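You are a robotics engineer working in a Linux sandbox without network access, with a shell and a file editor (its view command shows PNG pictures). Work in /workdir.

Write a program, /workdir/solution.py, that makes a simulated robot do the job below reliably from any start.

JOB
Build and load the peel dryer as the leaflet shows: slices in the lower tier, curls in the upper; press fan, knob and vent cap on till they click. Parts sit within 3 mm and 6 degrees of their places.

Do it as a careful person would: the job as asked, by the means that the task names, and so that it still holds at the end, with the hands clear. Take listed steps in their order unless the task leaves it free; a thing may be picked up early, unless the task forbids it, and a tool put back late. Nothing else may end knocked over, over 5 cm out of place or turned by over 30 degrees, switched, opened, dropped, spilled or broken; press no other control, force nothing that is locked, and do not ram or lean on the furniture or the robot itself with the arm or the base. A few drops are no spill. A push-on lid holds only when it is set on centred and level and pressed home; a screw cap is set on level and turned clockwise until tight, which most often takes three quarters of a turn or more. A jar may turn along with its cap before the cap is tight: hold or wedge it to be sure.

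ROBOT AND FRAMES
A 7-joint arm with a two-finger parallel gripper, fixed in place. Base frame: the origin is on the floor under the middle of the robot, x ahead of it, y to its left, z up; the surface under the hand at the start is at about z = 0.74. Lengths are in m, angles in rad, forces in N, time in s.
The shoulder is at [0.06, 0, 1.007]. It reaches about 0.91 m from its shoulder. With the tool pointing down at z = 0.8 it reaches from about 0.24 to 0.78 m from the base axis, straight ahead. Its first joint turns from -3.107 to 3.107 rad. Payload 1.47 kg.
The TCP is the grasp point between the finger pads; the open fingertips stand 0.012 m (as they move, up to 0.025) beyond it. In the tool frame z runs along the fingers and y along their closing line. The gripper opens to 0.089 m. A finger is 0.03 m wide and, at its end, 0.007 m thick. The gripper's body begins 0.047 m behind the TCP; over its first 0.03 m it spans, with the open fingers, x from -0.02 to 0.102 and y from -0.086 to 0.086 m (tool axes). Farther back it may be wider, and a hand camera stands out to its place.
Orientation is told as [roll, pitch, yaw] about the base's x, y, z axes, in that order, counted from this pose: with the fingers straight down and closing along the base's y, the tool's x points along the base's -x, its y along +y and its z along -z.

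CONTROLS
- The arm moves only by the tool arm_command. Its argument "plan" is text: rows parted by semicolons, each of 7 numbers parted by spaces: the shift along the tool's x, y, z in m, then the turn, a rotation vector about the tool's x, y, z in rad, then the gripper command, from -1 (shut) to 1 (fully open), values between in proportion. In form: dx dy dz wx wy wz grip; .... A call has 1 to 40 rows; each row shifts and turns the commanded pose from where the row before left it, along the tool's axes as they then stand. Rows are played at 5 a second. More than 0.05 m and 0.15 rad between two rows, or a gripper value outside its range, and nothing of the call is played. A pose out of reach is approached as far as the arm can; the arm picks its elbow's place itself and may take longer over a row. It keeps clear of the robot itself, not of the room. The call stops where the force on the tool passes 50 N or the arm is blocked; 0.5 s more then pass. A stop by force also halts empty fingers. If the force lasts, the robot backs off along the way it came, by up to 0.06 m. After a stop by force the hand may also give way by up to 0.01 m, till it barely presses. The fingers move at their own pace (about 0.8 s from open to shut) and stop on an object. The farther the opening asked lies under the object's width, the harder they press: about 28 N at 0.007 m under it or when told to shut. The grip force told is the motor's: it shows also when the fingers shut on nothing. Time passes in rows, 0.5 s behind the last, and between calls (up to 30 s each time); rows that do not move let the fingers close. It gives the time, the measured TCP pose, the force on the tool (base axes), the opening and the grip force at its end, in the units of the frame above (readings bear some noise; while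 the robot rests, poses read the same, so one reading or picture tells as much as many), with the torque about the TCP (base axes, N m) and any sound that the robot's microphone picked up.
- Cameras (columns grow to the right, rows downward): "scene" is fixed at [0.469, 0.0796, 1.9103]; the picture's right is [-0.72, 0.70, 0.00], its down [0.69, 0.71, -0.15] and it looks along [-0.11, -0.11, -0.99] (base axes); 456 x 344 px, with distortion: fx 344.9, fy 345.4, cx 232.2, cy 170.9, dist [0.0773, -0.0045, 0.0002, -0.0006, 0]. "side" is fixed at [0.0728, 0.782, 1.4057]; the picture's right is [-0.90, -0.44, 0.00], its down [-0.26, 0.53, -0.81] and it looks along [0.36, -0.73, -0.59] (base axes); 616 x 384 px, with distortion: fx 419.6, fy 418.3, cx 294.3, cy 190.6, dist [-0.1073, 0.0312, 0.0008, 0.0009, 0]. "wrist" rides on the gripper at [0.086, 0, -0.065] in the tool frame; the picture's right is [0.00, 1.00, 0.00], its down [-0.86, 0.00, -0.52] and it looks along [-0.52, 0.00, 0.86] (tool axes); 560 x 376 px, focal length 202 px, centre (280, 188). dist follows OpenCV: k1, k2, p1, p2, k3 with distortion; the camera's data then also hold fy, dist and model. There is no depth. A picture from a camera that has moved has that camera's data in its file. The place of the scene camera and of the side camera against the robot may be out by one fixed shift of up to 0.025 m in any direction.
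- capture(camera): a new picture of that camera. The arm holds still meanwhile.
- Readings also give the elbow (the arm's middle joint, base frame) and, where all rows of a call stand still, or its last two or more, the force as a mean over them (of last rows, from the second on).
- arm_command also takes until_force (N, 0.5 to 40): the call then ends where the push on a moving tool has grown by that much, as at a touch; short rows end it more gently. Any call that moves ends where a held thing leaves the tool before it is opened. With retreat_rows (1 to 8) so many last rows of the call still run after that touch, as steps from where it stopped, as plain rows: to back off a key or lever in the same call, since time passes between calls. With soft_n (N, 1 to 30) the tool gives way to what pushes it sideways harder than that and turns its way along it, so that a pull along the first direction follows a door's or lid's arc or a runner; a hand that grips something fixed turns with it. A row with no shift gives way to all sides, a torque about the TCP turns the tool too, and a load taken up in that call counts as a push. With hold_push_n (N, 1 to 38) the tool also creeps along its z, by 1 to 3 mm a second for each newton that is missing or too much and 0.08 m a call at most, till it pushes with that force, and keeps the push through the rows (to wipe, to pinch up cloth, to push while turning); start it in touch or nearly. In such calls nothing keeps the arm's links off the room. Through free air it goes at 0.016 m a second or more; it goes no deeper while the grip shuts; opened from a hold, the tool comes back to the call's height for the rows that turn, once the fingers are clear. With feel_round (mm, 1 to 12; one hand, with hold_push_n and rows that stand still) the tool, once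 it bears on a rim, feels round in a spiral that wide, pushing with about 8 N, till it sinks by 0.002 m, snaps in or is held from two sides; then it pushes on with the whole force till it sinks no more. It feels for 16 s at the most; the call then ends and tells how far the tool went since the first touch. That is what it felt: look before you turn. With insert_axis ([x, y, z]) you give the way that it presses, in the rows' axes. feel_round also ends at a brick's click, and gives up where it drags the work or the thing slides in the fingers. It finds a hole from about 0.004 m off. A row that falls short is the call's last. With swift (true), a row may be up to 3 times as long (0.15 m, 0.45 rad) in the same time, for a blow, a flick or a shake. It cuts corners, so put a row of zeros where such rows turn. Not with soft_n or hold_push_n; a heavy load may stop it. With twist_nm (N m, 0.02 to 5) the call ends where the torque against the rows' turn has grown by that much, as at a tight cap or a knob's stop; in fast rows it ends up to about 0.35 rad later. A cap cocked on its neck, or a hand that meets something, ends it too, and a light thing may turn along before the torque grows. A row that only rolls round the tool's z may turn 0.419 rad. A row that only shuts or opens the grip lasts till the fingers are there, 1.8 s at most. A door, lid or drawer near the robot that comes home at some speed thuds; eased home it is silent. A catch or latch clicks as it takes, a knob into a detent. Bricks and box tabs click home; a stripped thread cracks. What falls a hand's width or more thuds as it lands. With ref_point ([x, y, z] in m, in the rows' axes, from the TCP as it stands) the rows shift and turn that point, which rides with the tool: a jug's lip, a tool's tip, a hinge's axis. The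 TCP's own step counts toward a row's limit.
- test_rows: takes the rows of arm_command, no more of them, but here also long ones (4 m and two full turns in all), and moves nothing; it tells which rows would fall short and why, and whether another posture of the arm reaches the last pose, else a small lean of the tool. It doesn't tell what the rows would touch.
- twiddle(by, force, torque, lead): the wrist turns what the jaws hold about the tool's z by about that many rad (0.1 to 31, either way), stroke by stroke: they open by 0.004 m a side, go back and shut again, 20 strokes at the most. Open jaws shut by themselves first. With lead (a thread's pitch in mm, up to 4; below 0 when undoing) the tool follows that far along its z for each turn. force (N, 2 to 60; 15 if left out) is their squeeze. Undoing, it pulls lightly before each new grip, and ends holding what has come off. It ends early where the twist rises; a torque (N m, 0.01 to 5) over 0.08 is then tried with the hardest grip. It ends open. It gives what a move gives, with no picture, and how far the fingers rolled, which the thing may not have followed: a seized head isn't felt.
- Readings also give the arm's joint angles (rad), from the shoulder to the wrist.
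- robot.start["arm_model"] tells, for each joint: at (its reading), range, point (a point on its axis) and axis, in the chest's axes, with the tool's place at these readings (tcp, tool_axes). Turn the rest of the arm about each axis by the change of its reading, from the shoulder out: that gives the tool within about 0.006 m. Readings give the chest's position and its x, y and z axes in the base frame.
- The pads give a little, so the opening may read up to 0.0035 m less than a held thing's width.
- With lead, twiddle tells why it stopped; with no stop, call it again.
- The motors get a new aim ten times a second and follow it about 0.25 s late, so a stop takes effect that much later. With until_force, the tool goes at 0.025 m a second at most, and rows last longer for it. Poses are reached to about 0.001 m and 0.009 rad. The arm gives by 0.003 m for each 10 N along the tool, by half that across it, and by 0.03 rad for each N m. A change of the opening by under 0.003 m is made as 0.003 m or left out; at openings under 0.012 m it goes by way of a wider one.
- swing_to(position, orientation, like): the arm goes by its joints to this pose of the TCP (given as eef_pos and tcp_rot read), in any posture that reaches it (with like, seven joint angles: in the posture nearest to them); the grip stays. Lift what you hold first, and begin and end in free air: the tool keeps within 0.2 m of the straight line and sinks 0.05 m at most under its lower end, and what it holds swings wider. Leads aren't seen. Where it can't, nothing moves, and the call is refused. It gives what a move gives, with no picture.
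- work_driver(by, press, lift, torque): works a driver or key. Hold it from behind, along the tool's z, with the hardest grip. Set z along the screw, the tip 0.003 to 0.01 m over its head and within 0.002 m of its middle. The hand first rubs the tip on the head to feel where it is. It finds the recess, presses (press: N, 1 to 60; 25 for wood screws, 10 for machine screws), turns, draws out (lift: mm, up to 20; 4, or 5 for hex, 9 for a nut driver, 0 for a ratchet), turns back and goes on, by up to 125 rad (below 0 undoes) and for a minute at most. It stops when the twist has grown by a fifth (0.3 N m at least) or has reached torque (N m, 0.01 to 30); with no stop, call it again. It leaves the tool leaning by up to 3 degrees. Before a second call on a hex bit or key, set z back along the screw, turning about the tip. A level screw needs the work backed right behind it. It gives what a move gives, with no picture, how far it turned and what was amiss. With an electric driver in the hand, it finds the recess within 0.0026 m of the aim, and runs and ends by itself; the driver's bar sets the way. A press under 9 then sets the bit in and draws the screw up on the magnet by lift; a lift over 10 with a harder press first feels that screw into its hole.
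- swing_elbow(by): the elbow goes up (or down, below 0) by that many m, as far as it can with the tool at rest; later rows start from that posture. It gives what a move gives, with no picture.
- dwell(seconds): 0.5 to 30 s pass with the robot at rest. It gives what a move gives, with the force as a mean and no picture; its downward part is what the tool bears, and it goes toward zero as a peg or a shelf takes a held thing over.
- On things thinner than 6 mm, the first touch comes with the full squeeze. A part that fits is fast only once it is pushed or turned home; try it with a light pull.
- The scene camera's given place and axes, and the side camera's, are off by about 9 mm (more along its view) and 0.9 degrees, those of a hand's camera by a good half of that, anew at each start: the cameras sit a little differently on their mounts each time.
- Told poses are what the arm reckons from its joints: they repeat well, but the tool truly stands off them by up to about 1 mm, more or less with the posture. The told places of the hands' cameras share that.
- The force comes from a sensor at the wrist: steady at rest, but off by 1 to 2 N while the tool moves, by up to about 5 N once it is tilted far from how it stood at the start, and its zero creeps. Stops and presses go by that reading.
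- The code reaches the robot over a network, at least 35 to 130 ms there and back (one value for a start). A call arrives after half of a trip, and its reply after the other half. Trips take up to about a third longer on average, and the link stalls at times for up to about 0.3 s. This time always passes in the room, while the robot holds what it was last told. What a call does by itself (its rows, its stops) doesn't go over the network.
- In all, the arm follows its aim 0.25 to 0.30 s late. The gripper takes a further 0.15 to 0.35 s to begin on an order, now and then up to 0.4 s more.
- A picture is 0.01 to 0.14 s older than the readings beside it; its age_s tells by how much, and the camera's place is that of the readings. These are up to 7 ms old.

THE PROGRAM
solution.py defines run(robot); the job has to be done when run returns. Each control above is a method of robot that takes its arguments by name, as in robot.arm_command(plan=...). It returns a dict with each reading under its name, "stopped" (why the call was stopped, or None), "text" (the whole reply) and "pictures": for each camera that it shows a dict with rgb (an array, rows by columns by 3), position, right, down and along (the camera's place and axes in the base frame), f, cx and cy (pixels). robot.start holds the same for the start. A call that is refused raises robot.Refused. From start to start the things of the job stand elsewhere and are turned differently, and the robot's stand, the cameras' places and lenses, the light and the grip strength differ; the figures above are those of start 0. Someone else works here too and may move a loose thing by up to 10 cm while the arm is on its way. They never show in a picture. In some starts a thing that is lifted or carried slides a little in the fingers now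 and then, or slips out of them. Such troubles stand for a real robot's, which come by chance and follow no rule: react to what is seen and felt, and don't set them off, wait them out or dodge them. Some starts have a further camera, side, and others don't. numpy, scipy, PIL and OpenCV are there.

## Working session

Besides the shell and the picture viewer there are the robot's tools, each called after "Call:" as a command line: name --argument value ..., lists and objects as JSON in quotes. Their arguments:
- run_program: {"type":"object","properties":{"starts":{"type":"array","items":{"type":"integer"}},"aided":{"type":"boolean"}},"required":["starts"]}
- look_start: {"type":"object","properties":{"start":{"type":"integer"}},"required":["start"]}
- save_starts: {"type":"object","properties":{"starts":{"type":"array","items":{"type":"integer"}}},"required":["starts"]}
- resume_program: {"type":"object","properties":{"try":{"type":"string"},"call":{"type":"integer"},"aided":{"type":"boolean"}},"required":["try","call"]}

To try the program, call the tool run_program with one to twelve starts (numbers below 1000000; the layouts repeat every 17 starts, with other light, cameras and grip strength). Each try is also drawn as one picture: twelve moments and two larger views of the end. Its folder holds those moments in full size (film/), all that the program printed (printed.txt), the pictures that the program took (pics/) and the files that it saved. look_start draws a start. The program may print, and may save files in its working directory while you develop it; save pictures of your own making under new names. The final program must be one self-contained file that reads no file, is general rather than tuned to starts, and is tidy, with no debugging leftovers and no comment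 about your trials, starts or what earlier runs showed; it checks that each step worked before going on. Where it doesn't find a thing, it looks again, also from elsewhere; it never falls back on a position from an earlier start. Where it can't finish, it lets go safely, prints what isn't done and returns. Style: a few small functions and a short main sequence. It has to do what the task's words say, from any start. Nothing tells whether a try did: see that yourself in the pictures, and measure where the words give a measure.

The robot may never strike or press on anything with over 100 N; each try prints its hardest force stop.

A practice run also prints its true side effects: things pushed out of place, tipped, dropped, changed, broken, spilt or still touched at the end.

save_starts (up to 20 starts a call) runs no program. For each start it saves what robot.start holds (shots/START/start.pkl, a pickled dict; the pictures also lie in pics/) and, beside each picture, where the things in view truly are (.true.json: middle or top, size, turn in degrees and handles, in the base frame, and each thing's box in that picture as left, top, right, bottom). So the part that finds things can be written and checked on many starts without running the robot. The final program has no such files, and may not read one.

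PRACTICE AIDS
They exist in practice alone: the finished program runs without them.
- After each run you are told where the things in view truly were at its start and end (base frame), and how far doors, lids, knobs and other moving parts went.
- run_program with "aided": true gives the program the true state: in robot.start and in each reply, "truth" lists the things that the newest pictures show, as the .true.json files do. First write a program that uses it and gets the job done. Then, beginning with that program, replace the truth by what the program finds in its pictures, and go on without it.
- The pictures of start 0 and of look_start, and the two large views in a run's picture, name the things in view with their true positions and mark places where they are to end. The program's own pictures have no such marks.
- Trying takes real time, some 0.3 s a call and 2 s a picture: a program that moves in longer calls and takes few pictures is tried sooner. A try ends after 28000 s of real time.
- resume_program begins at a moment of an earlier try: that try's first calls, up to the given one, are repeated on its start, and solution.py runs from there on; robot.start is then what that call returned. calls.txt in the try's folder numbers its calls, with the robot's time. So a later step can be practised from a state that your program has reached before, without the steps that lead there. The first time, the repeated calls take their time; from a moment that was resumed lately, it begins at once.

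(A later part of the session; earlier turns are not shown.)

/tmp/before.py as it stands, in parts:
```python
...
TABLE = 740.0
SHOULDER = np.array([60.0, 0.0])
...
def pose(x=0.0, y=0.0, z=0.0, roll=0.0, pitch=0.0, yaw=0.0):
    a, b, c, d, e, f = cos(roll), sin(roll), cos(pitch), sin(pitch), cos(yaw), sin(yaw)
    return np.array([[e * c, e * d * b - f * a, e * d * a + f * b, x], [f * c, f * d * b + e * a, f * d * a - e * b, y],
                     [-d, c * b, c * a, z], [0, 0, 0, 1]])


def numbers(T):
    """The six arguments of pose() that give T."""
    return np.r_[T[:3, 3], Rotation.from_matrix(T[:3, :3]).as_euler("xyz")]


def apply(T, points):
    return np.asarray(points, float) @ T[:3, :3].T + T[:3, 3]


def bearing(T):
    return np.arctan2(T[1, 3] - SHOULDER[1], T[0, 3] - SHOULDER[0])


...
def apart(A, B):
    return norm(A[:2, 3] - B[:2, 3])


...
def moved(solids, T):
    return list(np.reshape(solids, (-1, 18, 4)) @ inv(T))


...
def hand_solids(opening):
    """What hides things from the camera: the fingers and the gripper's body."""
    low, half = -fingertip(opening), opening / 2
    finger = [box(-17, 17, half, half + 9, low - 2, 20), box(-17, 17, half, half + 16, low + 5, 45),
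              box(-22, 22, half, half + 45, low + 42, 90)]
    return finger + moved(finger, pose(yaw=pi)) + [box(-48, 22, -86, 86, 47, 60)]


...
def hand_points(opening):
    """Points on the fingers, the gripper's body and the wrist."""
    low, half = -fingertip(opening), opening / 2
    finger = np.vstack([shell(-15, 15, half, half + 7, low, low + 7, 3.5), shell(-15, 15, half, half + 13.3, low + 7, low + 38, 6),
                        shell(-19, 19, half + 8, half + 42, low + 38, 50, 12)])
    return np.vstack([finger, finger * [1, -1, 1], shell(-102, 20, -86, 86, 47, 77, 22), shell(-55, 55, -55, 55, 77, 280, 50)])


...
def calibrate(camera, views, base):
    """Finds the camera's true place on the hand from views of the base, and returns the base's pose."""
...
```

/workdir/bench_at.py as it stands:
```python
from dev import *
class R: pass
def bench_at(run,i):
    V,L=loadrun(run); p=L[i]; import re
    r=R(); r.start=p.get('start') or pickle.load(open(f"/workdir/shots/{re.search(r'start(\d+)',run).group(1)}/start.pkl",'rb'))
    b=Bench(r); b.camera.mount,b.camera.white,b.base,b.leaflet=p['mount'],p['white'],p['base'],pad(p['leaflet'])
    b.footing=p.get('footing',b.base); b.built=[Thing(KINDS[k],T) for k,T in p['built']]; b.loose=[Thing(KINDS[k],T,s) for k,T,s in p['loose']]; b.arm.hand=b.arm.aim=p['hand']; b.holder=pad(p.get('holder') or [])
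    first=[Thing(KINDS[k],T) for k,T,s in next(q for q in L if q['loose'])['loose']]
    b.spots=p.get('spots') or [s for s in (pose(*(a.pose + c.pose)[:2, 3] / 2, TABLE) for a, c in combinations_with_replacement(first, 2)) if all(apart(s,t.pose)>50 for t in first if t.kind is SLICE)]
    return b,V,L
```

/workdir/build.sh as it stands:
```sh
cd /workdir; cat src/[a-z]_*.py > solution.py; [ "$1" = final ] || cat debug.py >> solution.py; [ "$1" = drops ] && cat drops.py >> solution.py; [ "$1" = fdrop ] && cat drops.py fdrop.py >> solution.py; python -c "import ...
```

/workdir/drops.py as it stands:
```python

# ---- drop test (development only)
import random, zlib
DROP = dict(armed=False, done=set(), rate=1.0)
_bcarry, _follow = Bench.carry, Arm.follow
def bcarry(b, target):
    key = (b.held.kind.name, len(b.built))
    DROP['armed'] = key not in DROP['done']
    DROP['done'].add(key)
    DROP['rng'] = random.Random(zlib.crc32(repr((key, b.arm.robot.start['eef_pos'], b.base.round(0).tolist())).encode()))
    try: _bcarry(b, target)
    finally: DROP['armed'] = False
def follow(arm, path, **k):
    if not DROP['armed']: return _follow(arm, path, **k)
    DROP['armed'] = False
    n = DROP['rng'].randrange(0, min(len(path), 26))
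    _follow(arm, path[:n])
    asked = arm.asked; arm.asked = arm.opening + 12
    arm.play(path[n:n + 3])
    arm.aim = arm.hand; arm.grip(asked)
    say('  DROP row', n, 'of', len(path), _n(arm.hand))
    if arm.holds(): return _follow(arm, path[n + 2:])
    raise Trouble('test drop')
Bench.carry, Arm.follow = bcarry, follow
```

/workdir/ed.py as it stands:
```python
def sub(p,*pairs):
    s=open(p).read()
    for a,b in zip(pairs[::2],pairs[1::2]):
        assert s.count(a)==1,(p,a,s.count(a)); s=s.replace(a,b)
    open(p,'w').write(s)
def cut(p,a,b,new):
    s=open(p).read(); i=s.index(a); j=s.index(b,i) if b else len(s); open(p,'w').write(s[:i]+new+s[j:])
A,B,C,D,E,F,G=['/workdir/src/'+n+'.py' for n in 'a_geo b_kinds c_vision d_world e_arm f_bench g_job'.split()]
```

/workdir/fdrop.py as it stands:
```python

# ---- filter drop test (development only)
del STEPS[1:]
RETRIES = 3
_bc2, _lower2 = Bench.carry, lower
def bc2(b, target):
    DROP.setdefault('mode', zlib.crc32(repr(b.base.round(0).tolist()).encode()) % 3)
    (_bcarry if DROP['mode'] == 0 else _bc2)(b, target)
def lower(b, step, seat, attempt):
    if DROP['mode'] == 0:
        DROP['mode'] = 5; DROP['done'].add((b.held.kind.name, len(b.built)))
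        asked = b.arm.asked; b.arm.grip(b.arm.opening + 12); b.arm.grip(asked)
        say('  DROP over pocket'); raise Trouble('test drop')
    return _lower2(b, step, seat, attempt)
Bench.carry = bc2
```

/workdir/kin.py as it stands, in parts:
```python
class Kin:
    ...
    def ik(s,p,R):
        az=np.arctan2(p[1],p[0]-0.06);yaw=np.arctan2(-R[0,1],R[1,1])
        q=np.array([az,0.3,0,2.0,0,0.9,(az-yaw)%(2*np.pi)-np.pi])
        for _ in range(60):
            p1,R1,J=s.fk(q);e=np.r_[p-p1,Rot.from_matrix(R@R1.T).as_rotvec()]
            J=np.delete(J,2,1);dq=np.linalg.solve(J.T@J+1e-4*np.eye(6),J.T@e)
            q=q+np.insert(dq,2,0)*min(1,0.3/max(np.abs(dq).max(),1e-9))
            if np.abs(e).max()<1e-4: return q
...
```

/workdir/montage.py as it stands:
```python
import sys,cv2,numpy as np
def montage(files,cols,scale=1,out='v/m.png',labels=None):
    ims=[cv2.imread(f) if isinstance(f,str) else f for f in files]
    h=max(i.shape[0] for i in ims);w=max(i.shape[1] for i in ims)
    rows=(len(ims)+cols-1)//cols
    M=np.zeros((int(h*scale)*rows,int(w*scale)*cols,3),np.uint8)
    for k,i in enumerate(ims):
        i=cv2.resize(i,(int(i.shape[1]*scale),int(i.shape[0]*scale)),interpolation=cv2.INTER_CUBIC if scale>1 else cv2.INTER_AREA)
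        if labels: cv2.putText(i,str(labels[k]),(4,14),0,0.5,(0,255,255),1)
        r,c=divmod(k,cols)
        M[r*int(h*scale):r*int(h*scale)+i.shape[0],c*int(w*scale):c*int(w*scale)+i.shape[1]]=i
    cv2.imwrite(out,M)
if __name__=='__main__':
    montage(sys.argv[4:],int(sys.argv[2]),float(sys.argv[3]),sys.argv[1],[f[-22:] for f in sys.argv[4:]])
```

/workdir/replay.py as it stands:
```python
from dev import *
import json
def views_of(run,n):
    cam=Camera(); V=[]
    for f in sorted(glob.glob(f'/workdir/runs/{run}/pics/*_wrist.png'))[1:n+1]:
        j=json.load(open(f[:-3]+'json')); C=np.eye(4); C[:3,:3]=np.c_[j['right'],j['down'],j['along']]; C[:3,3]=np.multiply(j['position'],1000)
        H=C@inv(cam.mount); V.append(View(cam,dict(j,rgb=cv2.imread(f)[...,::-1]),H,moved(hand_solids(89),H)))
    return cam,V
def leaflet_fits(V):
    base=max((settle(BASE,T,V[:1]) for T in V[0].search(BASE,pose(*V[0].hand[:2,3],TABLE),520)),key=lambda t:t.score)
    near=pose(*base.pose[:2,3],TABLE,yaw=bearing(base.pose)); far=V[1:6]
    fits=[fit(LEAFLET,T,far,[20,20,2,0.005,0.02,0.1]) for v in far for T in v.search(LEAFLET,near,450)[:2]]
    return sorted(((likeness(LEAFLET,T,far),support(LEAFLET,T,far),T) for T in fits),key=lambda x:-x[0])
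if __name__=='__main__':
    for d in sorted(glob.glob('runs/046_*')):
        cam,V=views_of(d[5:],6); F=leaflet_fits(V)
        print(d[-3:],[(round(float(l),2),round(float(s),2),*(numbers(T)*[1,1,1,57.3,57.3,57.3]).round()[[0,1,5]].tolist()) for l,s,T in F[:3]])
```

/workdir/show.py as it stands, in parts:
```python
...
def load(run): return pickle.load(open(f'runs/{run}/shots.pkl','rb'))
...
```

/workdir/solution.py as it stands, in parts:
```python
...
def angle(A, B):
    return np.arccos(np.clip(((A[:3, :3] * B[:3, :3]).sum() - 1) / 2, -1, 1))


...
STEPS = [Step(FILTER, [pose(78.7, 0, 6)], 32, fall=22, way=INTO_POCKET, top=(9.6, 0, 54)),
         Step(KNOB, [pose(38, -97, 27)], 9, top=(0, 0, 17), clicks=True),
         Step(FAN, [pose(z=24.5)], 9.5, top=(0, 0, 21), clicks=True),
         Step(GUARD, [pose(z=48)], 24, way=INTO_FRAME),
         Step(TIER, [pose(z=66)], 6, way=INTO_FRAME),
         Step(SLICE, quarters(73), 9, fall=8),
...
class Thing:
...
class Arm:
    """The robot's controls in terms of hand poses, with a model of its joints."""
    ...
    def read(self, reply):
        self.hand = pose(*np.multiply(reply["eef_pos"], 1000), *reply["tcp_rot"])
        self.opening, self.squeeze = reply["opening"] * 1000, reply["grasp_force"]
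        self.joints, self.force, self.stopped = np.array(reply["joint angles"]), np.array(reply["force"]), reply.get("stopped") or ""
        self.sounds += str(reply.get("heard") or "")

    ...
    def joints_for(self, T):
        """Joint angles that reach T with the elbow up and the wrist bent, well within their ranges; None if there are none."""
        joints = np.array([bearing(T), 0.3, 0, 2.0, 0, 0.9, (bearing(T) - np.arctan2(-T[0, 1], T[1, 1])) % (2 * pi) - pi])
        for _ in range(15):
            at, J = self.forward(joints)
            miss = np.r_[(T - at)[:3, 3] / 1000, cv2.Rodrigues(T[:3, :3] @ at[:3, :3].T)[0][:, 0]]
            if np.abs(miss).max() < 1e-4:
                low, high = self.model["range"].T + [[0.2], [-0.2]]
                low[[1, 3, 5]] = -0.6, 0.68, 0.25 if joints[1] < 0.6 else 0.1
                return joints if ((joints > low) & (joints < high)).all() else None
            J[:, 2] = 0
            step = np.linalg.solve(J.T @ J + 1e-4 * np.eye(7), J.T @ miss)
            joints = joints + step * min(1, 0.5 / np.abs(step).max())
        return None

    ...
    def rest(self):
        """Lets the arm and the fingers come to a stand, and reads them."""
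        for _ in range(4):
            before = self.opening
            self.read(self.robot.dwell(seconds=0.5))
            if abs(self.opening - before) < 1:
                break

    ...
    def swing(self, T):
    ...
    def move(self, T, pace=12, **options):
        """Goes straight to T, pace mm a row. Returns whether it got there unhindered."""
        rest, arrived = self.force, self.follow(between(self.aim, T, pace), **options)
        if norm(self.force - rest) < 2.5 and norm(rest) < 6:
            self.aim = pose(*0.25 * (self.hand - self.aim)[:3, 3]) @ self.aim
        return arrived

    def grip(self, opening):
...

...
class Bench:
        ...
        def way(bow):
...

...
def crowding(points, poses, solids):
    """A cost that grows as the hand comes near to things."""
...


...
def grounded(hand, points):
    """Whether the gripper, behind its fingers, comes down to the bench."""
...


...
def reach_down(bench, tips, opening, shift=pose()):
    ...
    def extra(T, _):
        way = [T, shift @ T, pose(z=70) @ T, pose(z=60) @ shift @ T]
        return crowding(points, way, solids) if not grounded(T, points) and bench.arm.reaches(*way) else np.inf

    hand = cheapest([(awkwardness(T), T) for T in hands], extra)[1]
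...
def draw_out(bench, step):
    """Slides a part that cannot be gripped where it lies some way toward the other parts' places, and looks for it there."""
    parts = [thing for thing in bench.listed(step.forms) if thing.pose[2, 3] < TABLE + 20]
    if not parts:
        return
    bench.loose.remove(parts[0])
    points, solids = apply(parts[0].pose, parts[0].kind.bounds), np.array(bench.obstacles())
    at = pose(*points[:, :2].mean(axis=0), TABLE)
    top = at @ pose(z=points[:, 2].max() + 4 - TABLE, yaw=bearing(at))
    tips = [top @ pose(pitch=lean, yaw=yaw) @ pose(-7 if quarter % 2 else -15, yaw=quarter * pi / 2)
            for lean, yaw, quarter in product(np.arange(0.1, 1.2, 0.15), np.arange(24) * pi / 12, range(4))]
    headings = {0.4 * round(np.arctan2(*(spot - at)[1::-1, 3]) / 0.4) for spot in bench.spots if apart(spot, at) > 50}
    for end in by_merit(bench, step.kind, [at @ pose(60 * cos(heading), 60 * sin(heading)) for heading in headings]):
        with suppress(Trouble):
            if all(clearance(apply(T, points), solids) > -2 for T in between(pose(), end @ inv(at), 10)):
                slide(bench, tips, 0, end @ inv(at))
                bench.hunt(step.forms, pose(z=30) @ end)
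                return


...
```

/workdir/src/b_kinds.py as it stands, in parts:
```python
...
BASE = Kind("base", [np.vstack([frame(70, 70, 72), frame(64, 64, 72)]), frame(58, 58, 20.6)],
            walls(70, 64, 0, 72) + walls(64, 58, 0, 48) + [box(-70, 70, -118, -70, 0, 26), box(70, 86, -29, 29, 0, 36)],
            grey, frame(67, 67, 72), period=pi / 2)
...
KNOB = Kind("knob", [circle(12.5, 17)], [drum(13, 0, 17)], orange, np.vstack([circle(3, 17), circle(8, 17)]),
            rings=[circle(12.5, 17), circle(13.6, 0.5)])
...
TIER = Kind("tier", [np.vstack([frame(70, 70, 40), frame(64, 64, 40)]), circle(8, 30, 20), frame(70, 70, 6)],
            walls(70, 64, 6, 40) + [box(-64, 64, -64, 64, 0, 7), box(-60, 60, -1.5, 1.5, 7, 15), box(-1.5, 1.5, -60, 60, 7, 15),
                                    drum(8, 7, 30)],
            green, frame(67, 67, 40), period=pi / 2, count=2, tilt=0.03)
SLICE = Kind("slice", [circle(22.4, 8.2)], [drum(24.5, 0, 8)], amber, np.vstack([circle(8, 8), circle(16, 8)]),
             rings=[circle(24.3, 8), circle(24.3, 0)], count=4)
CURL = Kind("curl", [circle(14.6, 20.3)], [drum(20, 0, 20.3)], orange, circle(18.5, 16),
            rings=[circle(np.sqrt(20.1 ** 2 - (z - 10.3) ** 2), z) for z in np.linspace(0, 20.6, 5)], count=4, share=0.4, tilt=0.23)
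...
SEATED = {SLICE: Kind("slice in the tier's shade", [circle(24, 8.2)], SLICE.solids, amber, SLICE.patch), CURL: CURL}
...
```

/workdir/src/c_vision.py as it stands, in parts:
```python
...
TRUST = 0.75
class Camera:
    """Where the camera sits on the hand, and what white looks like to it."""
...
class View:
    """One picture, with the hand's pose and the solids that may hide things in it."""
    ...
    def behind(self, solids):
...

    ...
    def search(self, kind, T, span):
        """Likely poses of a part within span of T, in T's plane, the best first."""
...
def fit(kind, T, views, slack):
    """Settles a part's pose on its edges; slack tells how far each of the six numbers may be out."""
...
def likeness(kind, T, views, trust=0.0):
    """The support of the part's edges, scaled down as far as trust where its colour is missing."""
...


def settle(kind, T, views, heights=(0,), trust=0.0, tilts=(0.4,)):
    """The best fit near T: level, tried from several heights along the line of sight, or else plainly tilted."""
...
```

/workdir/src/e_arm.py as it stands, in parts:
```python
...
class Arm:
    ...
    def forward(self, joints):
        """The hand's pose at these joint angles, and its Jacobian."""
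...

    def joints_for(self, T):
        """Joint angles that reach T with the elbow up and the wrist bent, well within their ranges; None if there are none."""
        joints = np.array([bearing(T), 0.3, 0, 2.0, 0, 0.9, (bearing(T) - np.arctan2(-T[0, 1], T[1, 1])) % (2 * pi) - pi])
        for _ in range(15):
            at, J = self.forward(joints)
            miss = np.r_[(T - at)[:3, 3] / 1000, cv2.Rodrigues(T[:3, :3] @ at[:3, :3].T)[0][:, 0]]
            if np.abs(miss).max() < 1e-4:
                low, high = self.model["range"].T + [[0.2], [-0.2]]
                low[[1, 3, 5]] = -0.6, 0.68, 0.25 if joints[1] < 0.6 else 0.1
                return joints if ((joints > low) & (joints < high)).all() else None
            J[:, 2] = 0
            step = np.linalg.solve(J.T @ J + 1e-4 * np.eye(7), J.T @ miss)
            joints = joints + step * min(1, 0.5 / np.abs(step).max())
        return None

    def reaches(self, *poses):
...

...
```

View /workdir/o.png

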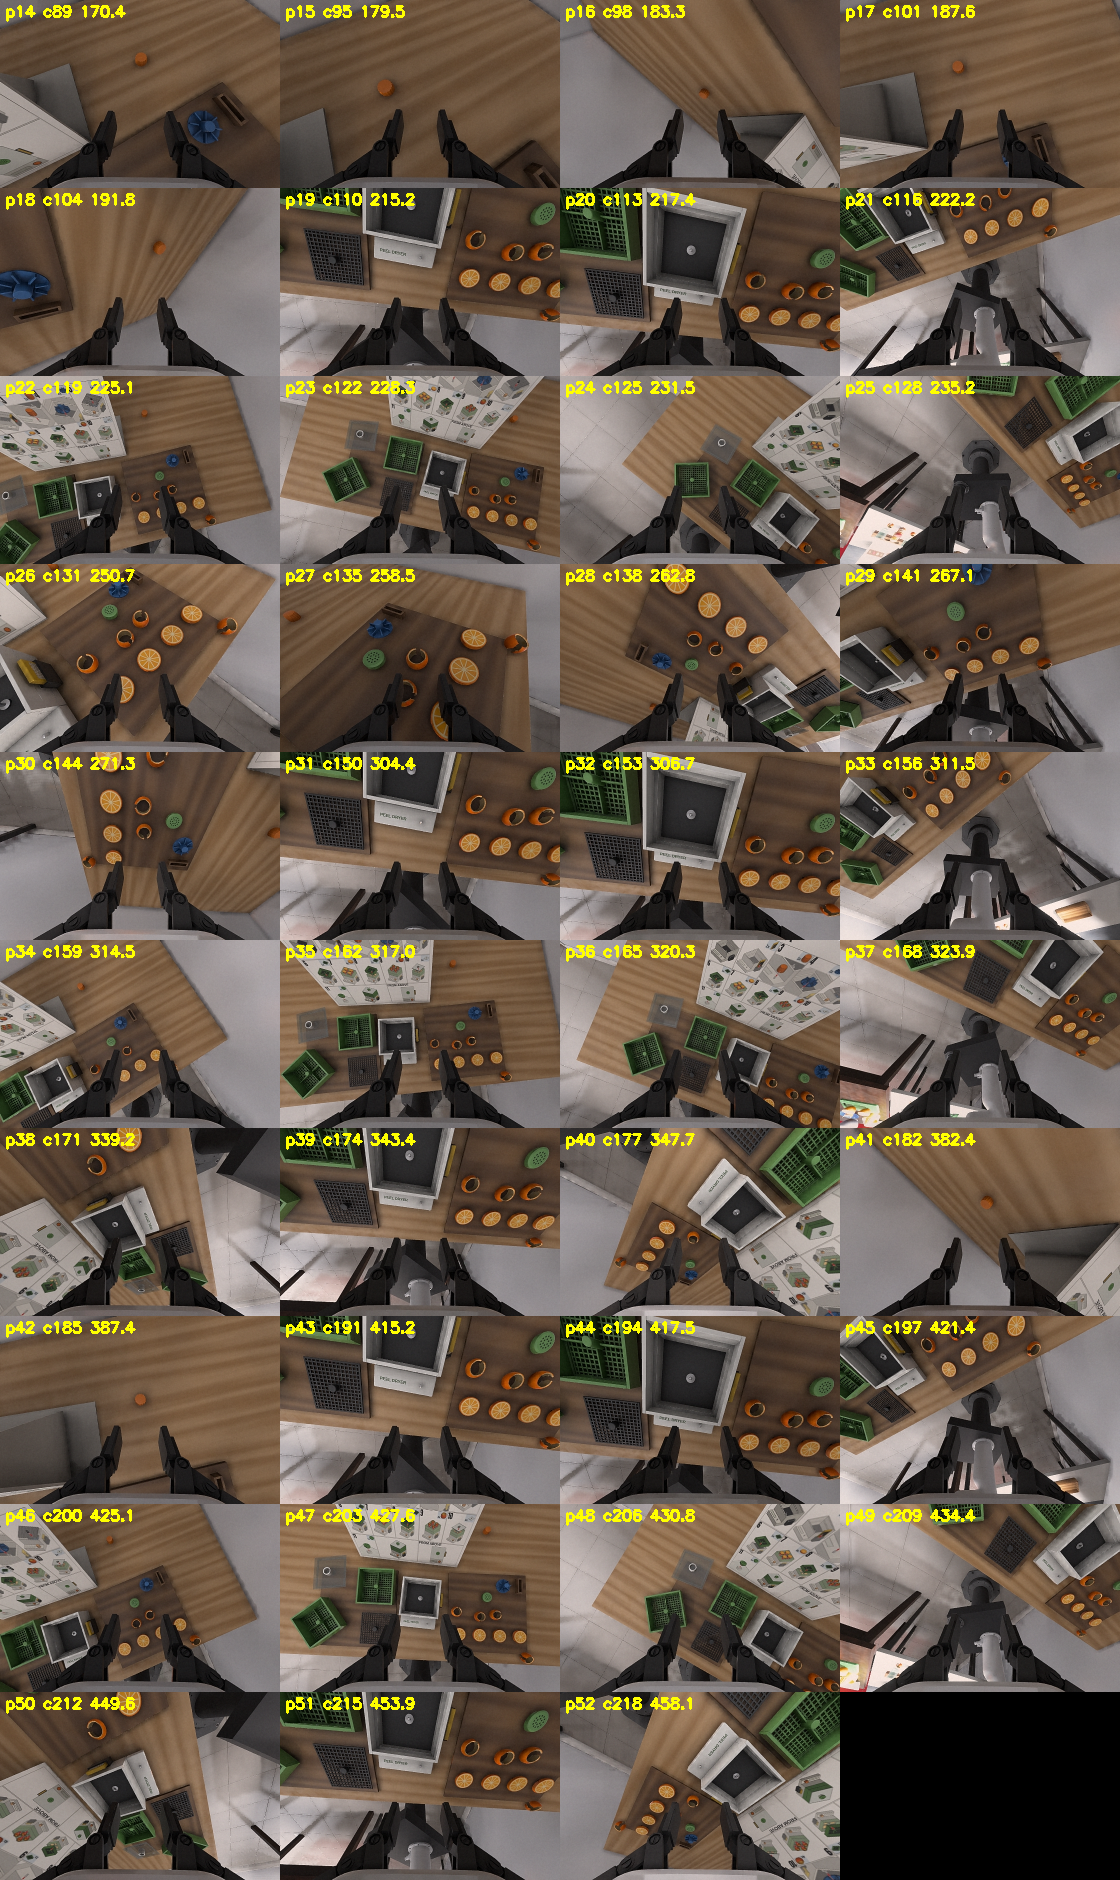

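```bash
cd /workdir; cat > unaided.py <<'E'
"""views and calibration from the saved pictures of a run without log"""
from dev import *
import json
class Run:
    def __init__(s,run):
        s.fs=sorted(glob.glob(f'/workdir/runs/{run}/pics/*_wrist.png'))[1:]; s.cam=Camera()
        s.calls=[l.split() for l in open(f'/workdir/runs/{run}/calls.txt') if 'capture' in l]
        V=[s.view(k,89) for k in range(10)]
        base=max((settle(BASE,T,V[:1]) for T in V[0].search(BASE,pose(*V[0].hand[:2,3],TABLE),520)),key=lambda t:t.score)
        x,y,_,_,_,yaw=numbers(base.pose); s.base=calibrate(s.cam,V[6:10]+V[:1]+V[1:6:2],pose(x,y,TABLE,yaw=yaw)); s.far=V[1:6]
    def hand(s,k):
        j=json.load(open(s.fs[k][:-3]+'json')); C=np.eye(4); C[:3,:3]=np.c_[j['right'],j['down'],j['along']]; C[:3,3]=np.multiply(j['position'],1000)
        U,_,W=np.linalg.svd(C[:3,:3]); C[:3,:3]=U@W
        return j,C@inv(Camera().mount)
    def view(s,k,opening=60):
        j,H=s.hand(k); return View(s.cam,dict(j,rgb=cv2.imread(s.fs[k])[...,::-1]),H,moved(hand_solids(opening),H))
E
cat > t27.py <<'E'
from unaided import *
r=Run('054_start201'); print(numbers(r.base).round(1))
for ks in ([14],[15],[15,16,17,18],[41,42]):
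    vs=[r.view(k,43) for k in ks]
    for T in vs[0].search(KNOB,pose(850,380,TABLE),150)[:1]:
        t=settle(KNOB,T,vs); print(ks,numbers(t.pose).round(1),round(t.score,2),'from shoulder',norm(t.pose[:2,3]-SHOULDER).round())
E
python t27.py; grep -n "^from\|^import" leaf.py | head -3; cat leaf054.txt
```

```text
[406.2 441.4 740.   -0.    0.   -0.8]
[14] [809.9 395.4 740.1  -0.    0.   -0. ] 0.71 from shoulder 848.0
[15] [821.2 463.4 739.9  -0.    0.   -0. ] 0.65 from shoulder 891.0
[15, 16, 17, 18] [821.6 463.7 739.4   0.    0.    0. ] 0.7 from shoulder 892.0
[41, 42] [821.8 463.5 739.7  -0.    0.   -0. ] 0.7 from shoulder 892.0
2:from replay import *
3:import sys
```

```bash
cd /workdir; cat > t28.py <<'E'
from bench_at import *
b,V,L=bench_at('042_start150',16); a=b.arm
print(a.model['range'].round(2).tolist()); print((a.model['point']*1000).round().tolist(), a.model['tcp'])
pts=hand_points(0)
def ik(T,lo):
    joints = np.array([bearing(T), 0.9, 0, 1.2, 0, 0.5, (bearing(T) - np.arctan2(-T[0, 1], T[1, 1])) % (2 * pi) - pi])
    for _ in range(40):
        at, J = a.forward(joints)
        miss = np.r_[(T - at)[:3, 3] / 1000, cv2.Rodrigues(T[:3, :3] @ at[:3, :3].T)[0][:, 0]]
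        if np.abs(miss).max() < 1e-4: return joints
        J[:, 2] = 0
        step = np.linalg.solve(J.T @ J + 1e-4 * np.eye(7), J.T @ miss); joints = joints + step * min(1, 0.5 / np.abs(step).max())
for lean in (0.7,0.85,1.0,1.1,1.2):
  for r in (860,876,892):
    T=pose(60+r,0,TABLE+17,yaw=pi,pitch=lean)@pose(-15)@pose(z=25); j=ik(T,0)
    print(lean,r,None if j is None else j.round(2),a.reaches(T),'low',round(apply(T,pts[pts[:,2]>10])[:,2].min()-TABLE))
E
python t28.py
```

```text
[[-3.05, 3.05], [-2.02, 2.06], [-3.05, 3.05], [-0.05, 3.16], [-3.05, 3.05], [-1.66, 3.11], [-3.05, 3.05]]
[[60.0, 0.0, 0.0], [60.0, 0.0, 0.0], [-4.0, -69.0, 278.0], [29.0, -32.0, 294.0], [262.0, 231.0, 279.0], [262.0, 231.0, 279.0], [312.0, 288.0, 182.0]] [0.3124 0.2876 0.0323]
0.7 860 [-0.    1.38  0.    0.66  0.    0.4  -0.  ] False low 44
0.7 876 None False low 44
0.7 892 None False low 44
0.85 860 [-0.    1.29  0.    0.93  0.    0.07 -0.  ] False low 40
0.85 876 [-0.    1.42  0.    0.69  0.    0.18 -0.  ] True low 40
0.85 892 None False low 40
1.0 860 [-0.    1.31  0.    1.02 -0.   -0.19  0.  ] False low 35
1.0 876 [-0.    1.4   0.    0.84 -0.01 -0.1   0.01] False low 35
1.0 892 [-0.    1.62  0.    0.43  0.    0.09 -0.  ] False low 35
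1.1 860 [-0.    1.35  0.    1.03 -0.   -0.34  0.  ] False low 28
1.1 876 [-0.    1.44  0.    0.85 -0.   -0.25  0.  ] False low 28
1.1 892 [-0.    1.61  0.    0.52  0.   -0.09 -0.  ] False low 28
1.2 860 [-0.    1.41  0.    1.   -0.   -0.47  0.  ] False low 17
1.2 876 [-0.    1.51  0.    0.81 -0.   -0.37  0.  ] False low 17
1.2 892 None False low 17
```

```bash
cd /workdir; python - <<'E'
import pickle,base64,subprocess
st={k:v for k,v in pickle.load(open('runs/042_start150/log.pkl','rb'))[0]['start'].items()}
subprocess.run('sh build.sh final',shell=True)
s=open('solution.py').read().replace('-0.6, 0.68, 0.25 if joints[1] < 0.6 else 0.1','-0.6, 0.2, -1').replace('for _ in range(15):\n            at, J','for _ in range(60):\n            at, J')
s+=f'''
import pickle,base64
ST=pickle.loads(base64.b64decode({base64.b64encode(pickle.dumps(st))!r}))
class Proxy:
    def __init__(s,r): s.r=r; s.start={{**ST,**r.start}}
    def __getattr__(s,n): return getattr(s.r,n)
def run(robot):
    np.set_printoptions(suppress=True)
    a=Arm(Proxy(robot)); a.rest(); a.aim=a.hand; a.grip(0)
    for lean,r in ((.85,872),(.88,882),(.9,888),(.95,892),(1.05,893)):
        T=pose(60,yaw=radians(24))@pose(r,0,TABLE+21,yaw=pi,pitch=lean)@pose(-15)@pose(z=25)
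        print(lean,r,a.joints_for(T) is not None and a.joints_for(T).round(2))
        try:
            a.swing(pose(z=70)@T); print('  up',(a.hand-T)[:3,3].round(1),a.joints.round(2))
            ok=a.move(T,4,until_force=3); print('  down',ok,a.stopped[:80],(a.hand-T)[:3,3].round(1),round(angle(a.hand,T),3),a.joints.round(2))
            a.aim=a.hand; a.move(pose(-40,-18,50)@a.aim,5)
        except Exception as e: print('  !',repr(e)[:200])
'''
open('solution.py','w').write(s)
E
```

```text
(no output)
```

Call:
resume_program --try "054_start201" --call 101

```text
start 201: the program ran to its end; ended at 237 s after 17 calls; force stops 0; side effects: none; picture: runs/055_start201/film.png
truly, at the start (base frame, m): peel dryer base middle [0.394, 0.419, 0.776], turned -49.0 degrees; air filter middle [0.742, 0.203, 0.775], turned -45.0 degrees; fan guard middle [0.189, 0.473, 0.756], turned -45.0 degrees; drying tier middle [0.052, 0.64, 0.768], turned 84.0 degrees; mandarin slice middle [0.424, 0.231, 0.759], turned -45.0 degrees; mandarin slice middle [0.48, 0.175, 0.759], turned -45.0 degrees; mandarin slice middle [0.537, 0.118, 0.759], turned -45.0 degrees; mandarin slice middle [0.593, 0.062, 0.759], turned -45.0 degrees; drying tier middle [0.309, 0.593, 0.768], turned -45.0 degrees; peel curl middle [0.478, 0.302, 0.759], turned -160.0 degrees; peel curl middle [0.533, 0.225, 0.759], turned 47.0 degrees; peel curl middle [0.584, 0.188, 0.759], turned 154.0 degrees; peel curl middle [0.557, -0.019, 0.755], turned -56.0 degrees; dryer lid middle [0.2, 0.782, 0.757], turned -128.0 degrees; fan middle [0.697, 0.245, 0.758], turned -131.0 degrees; vent cap middle [0.607, 0.262, 0.758], turned -78.0 degrees
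truly, at the end (base frame, m): peel dryer base middle [0.394, 0.419, 0.776], turned -49.0 degrees; air filter middle [0.458, 0.382, 0.773], turned -49.0 degrees; fan guard middle [0.189, 0.473, 0.756], turned -45.0 degrees; drying tier middle [0.052, 0.64, 0.768], turned 84.0 degrees; mandarin slice middle [0.424, 0.231, 0.759], turned -45.0 degrees; mandarin slice middle [0.48, 0.175, 0.759], turned -45.0 degrees; mandarin slice middle [0.537, 0.118, 0.759], turned -45.0 degrees; mandarin slice middle [0.593, 0.062, 0.759], turned -45.0 degrees; drying tier middle [0.309, 0.593, 0.768], turned -45.0 degrees; peel curl middle [0.478, 0.302, 0.759], turned -160.0 degrees; peel curl middle [0.533, 0.225, 0.759], turned 48.0 degrees; peel curl middle [0.584, 0.188, 0.759], turned 155.0 degrees; peel curl middle [0.557, -0.019, 0.755], turned -56.0 degrees; dryer lid middle [0.2, 0.782, 0.757], turned -128.0 degrees; fan middle [0.697, 0.245, 0.758], turned -131.0 degrees; vent cap middle [0.607, 0.262, 0.758], turned -78.0 degrees
0.85 872 [ 0.42  1.37  0.    0.78 -0.    0.15  0.  ]
  up [-0.1  0.  70.3] [ 0.42  1.19  0.    0.9  -0.01  0.2   0.  ]
  down True  [0.2 0.4 0.5] 0.001 [ 0.42  1.37  0.    0.78 -0.01  0.15  0.01]
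0.88 882 [ 0.42  1.46  0.    0.62 -0.    0.18  0.  ]
  up [ 0.3  0.4 69.4] [ 0.42  1.26  0.01  0.8  -0.01  0.21  0.  ]
  down True  [-0.1  0.5 -1.1] 0.002 [ 0.42  1.46  0.01  0.62 -0.01  0.18  0.  ]
0.9 888 False
  up [-0.3  0.4 69.8] [ 0.42  1.3   0.    0.74 -0.02  0.21  0.01]
  down True  [-0.6 -0.1  1.6] 0.003 [ 0.42  1.56  0.01  0.45 -0.02  0.24  0.  ]
0.95 892 False
  up [ 0.1 -0.1 69.5] [ 0.41  1.31  0.01  0.74 -0.02  0.14  0.01]
  down True  [-1.9 -0.4 -0.7] 0.001 [ 0.42  1.58  0.01  0.45 -0.02  0.16  0.01]
1.05 893 [ 0.42  1.59  0.    0.51 -0.   -0.01  0.  ]
  up [ 0.3 -0.  69.5] [ 0.41  1.31  0.    0.83 -0.02 -0.04  0.01]
  down True  [-0.9 -0.2 -0.5] 0.003 [ 0.42  1.57  0.01  0.54 -0.02 -0.02  0.01]
```

```bash
cd /workdir && cp old/final_c.py solution.py && cat leaf054.txt && cat > e7.py <<'E'
from ed import *
sub(E,'''    def joints_for(self, T):
        """Joint angles that reach T with the elbow up and the wrist bent, well within their ranges; None if there are none."""''',
'''    def joints_for(self, T, bend=0.68):
        """Joint angles that reach T with the elbow up and bent this much at least, well within their ranges; None if there are none."""''',
'-0.6, 0.68, 0.25 if','-0.6, bend, 0.25 if','for _ in range(15):','for _ in range(15 if bend > 0.6 else 40):')
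sub(G,'''        return crowding(points, way, solids) if not grounded(T, points) and bench.arm.reaches(*way) else np.inf
''','''        within = bench.arm.reaches(*way[2:]) and all(bench.arm.joints_for(low, bend=0.45) is not None for low in way[:2])
        return crowding(points, way, solids) if within and not grounded(T, points) else np.inf
''','''    tips = [top @ pose(pitch=lean, yaw=yaw) @ pose(-7 if quarter % 2 else -15, yaw=quarter * pi / 2)
            for lean, yaw, quarter in product(np.arange(0.1, 1.2, 0.15), np.arange(24) * pi / 12, range(4))]
''','''    tips = [top @ pose(-5 * (lean > 0.9), pitch=lean, yaw=yaw) @ pose(-7 if quarter % 2 else -15, yaw=quarter * pi / 2)
            for lean, yaw, quarter in product((0.1, 0.3, 0.5, 0.7, 0.8, 0.88, 0.95, 1.1), np.arange(24) * pi / 12, range(4))]
''')
E
python e7.py; cat > t29.py <<'E'
from bench_at import *
import dev
b,V,L=bench_at('042_start150',16)
class Stop(Exception): pass
def trav(T): print('travel to',(numbers(T)*[1,1,1,57.3,57.3,57.3]).round(),b.arm.joints_for(pose(z=-70)@T,.4).round(2)); raise Stop
b.travel=trav; b.arm.grip=lambda o:None
rest=[t for t in b.loose if t.kind is not KNOB]
for r in (870,880,885,890,892,895,900):
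    x,y=60+r*cos(.546),r*sin(.546); b.loose=rest+[Thing(KNOB,pose(x,y,TABLE),.8)]; t=time.time(); print(r,end=': ')
    try: print(draw_out(b,STEPS[1]),round(time.time()-t,1))
    except Stop: pass
E
python t29.py; sed -i 's/15 if bend > 0.6 else 40/15/' src/e_arm.py; echo with 15; python t29.py
```

```text
195 found 0.96 in 4s end: 9 views, support 0.98, moved 0 mm 0.1 deg
196 found 0.97 in 4s end: 14 views, support 0.99, moved 0 mm 0.1 deg
197 found 0.97 in 4s end: 9 views, support 0.98, moved 0 mm 0.3 deg
198 found 0.97 in 4s end: 12 views, support 0.96, moved 0 mm 0.1 deg
199 found 0.97 in 4s end: 9 views, support 0.98, moved 1 mm 0.1 deg
200 found 0.96 in 4s end: 14 views, support 1.00, moved 1 mm 0.5 deg
201 found 0.99 in 4s end: 5 views, support 0.95, moved 1 mm 0.4 deg
202 found 0.95 in 4s end: 11 views, support 0.99, moved 0 mm 0.1 deg
203 found 0.95 in 4s end: 7 views, support 0.97, moved 1 mm 0.5 deg
204 found 0.95 in 4s end: 6 views, support 0.96, moved 0 mm 0.1 deg
205 found 0.93 in 4s end: 6 views, support 0.96, moved 0 mm 0.1 deg
206 found 0.99 in 5s end: 8 views, support 0.98, moved 0 mm 0.5 deg
870: travel to [795. 443. 853. -46.   0. 136.] [0.53 1.39 0.   0.68 0.6  0.35 0.81]
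880: travel to [ 806.  450.  858.   -0.   50. -134.] [ 0.53  1.52  0.    0.47  0.63  0.36 -0.78]
885: travel to [ 804.  449.  857.    0.   54. -134.] [ 0.55  1.46  0.    0.59  0.92  0.26 -1.06]
890: travel to [ 806.  449.  855.    0.   63. -134.] [ 0.57  1.49  0.    0.53  1.44  0.22 -1.55]
892: travel to [ 808.  450.  855.    0.   63. -134.] [ 0.56  1.52  0.    0.49  1.39  0.22 -1.49]
895: None 11.3
900: None 9.6
with 15
870: travel to [795. 443. 853. -46.   0. 136.] [0.53 1.39 0.   0.68 0.6  0.35 0.81]
880: travel to [ 806.  450.  858.   -0.   50. -134.] [ 0.53  1.52  0.    0.47  0.63  0.36 -0.78]
885: travel to [ 804.  449.  857.    0.   54. -134.] [ 0.55  1.46  0.    0.59  0.92  0.26 -1.06]
890: travel to [ 806.  449.  855.    0.   63. -134.] [ 0.57  1.49  0.    0.53  1.44  0.22 -1.55]
892: travel to [ 808.  450.  855.    0.   63. -134.] [ 0.56  1.52  0.    0.49  1.39  0.22 -1.49]
895: None 11.3
900: None 9.8
```

```bash
cd /workdir && cat > t30.py <<'E'
from unaided import *
import sys
for run in sys.argv[1:]:
    r=Run(run); print(run)
    H=[r.hand(k)[1] for k in range(len(r.fs))]; seen=[]
    for k in range(12,len(H)-1):
        for kind,z,tz,step in ((SLICE,73,66,STEPS[5]),(CURL,107,100,STEPS[7])):
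            mid=r.base@pose(z=z)
            if abs(H[k][2,3]-mid[2,3]-150)<4 and abs(H[k+1][2,3]-mid[2,3]-120)<4 and abs(apart(H[k],mid)-50)<6 and abs(apart(H[k+1],mid)-35)<6:
                vs=[r.view(k,50),r.view(k+1,50)]
                T=fit(TIER,r.base@pose(z=tz),vs,[5,5,.7,.002,.002,.05]); base=T@pose(z=-tz)
                vs=[v.behind(moved(TIER.solids,T)) for v in vs]; out=[]
                for seat in step.seats:
                    F=fit(SEATED[kind],base@seat,vs,[3,3,.2,.002,.002,0]); s=likeness(kind,F,vs,TRUST)
                    out.append(f'({(inv(base@seat)@F)[0,3]:5.1f},{(inv(base@seat)@F)[1,3]:5.1f}) {s:.2f}' if s>.45 else ' '*18)
                print(' ',k,kind.name[0],'tier',(inv(r.base)@base)[:2,3].round(1),*out)
E
python t30.py 054_start195 054_start206
```

```text
054_start195
  42 s tier [ 0.1 -1.2] (  0.3, -1.4) 0.94                                                         
  48 s tier [ 0.  -1.4] (  0.3, -1.4) 0.93                                       ( -0.7,  1.0) 0.90
  54 s tier [ 0.2 -1.4] (  0.3, -1.4) 0.93                    (  0.6,  0.7) 0.91 ( -0.6,  0.9) 0.90
  60 s tier [ 0.2 -1.3] (  0.3, -1.4) 0.93 ( -0.9, -1.4) 0.92 (  0.8,  0.8) 0.91 ( -0.7,  1.0) 0.90
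  74 c tier [-0.1 -0. ]                                                          (  0.2,  0.5) 0.73
  80 c tier [-0.1  0. ] (  0.6, -1.3) 0.75                                       (  0.3,  0.5) 0.75
  84 c tier [-0.1 -0.2] (  0.6, -1.3) 0.76                                       (  0.2,  0.5) 0.74
  88 c tier [-0.2 -0. ] (  0.6, -1.3) 0.76                                       (  0.2,  0.5) 0.75
  94 c tier [-0.1 -0.1] (  0.6, -1.2) 0.76                    ( -0.1,  0.1) 0.71 (  0.3,  0.5) 0.73
  100 c tier [-0.2  0. ] (  0.5, -1.3) 0.76 (  0.1,  0.4) 0.66 ( -0.1,  0.2) 0.71 (  0.2,  0.5) 0.72
054_start206
  42 s tier [-0.4  0. ]                                       (  0.0, -0.2) 0.93                   
  48 s tier [-0.4  0.2] (  1.2,  1.1) 0.94                    (  0.0, -0.1) 0.94                   
  55 s tier [-0.2  0.3] (  1.3,  1.2) 0.94                    (  0.0, -0.1) 0.94                   
  57 s tier [-0.5  0.2] (  0.0,  0.0) 0.93                    (  0.0, -0.2) 0.93                   
  61 s tier [-0.2  0. ] ( -0.1,  0.0) 0.94                    ( -0.0, -0.1) 0.93                   
  67 s tier [-0.3  0.2] ( -0.1, -0.0) 0.94 ( -0.9,  1.7) 0.90 ( -0.0, -0.1) 0.92                   
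  69 s tier [-0.3  0.3] ( -0.1,  0.0) 0.95 ( -0.8, -0.4) 0.91 (  0.1, -0.1) 0.94                   
  73 s tier [-0.4  0.2] ( -0.1, -0.0) 0.94 ( -0.8, -0.5) 0.90 (  0.0, -0.1) 0.94                   
  79 s tier [-0.2  0.1] ( -0.1,  0.0) 0.94 ( -0.7, -0.5) 0.91 (  0.0, -0.1) 0.93 ( -0.6,  1.8) 0.90
  100 c tier [-0.5  0.7]                                       ( -0.4, -0.0) 0.76                   
  104 c tier [-0.6  0.8]                                       ( -0.4, -0.1) 0.75                   
  110 c tier [-0.3  0.8]                    ( -1.4, -0.6) 0.75 ( -0.4, -0.0) 0.75                   
  116 c tier [-0.6  0.6] (  0.9,  1.4) 0.78 ( -1.5, -0.5) 0.73 ( -0.4, -0.0) 0.74                   
  122 c tier [-0.5  0.6] (  0.9,  1.4) 0.80 ( -1.4, -0.6) 0.72 ( -0.4, -0.0) 0.78 ( -0.3,  0.2) 0.77
```

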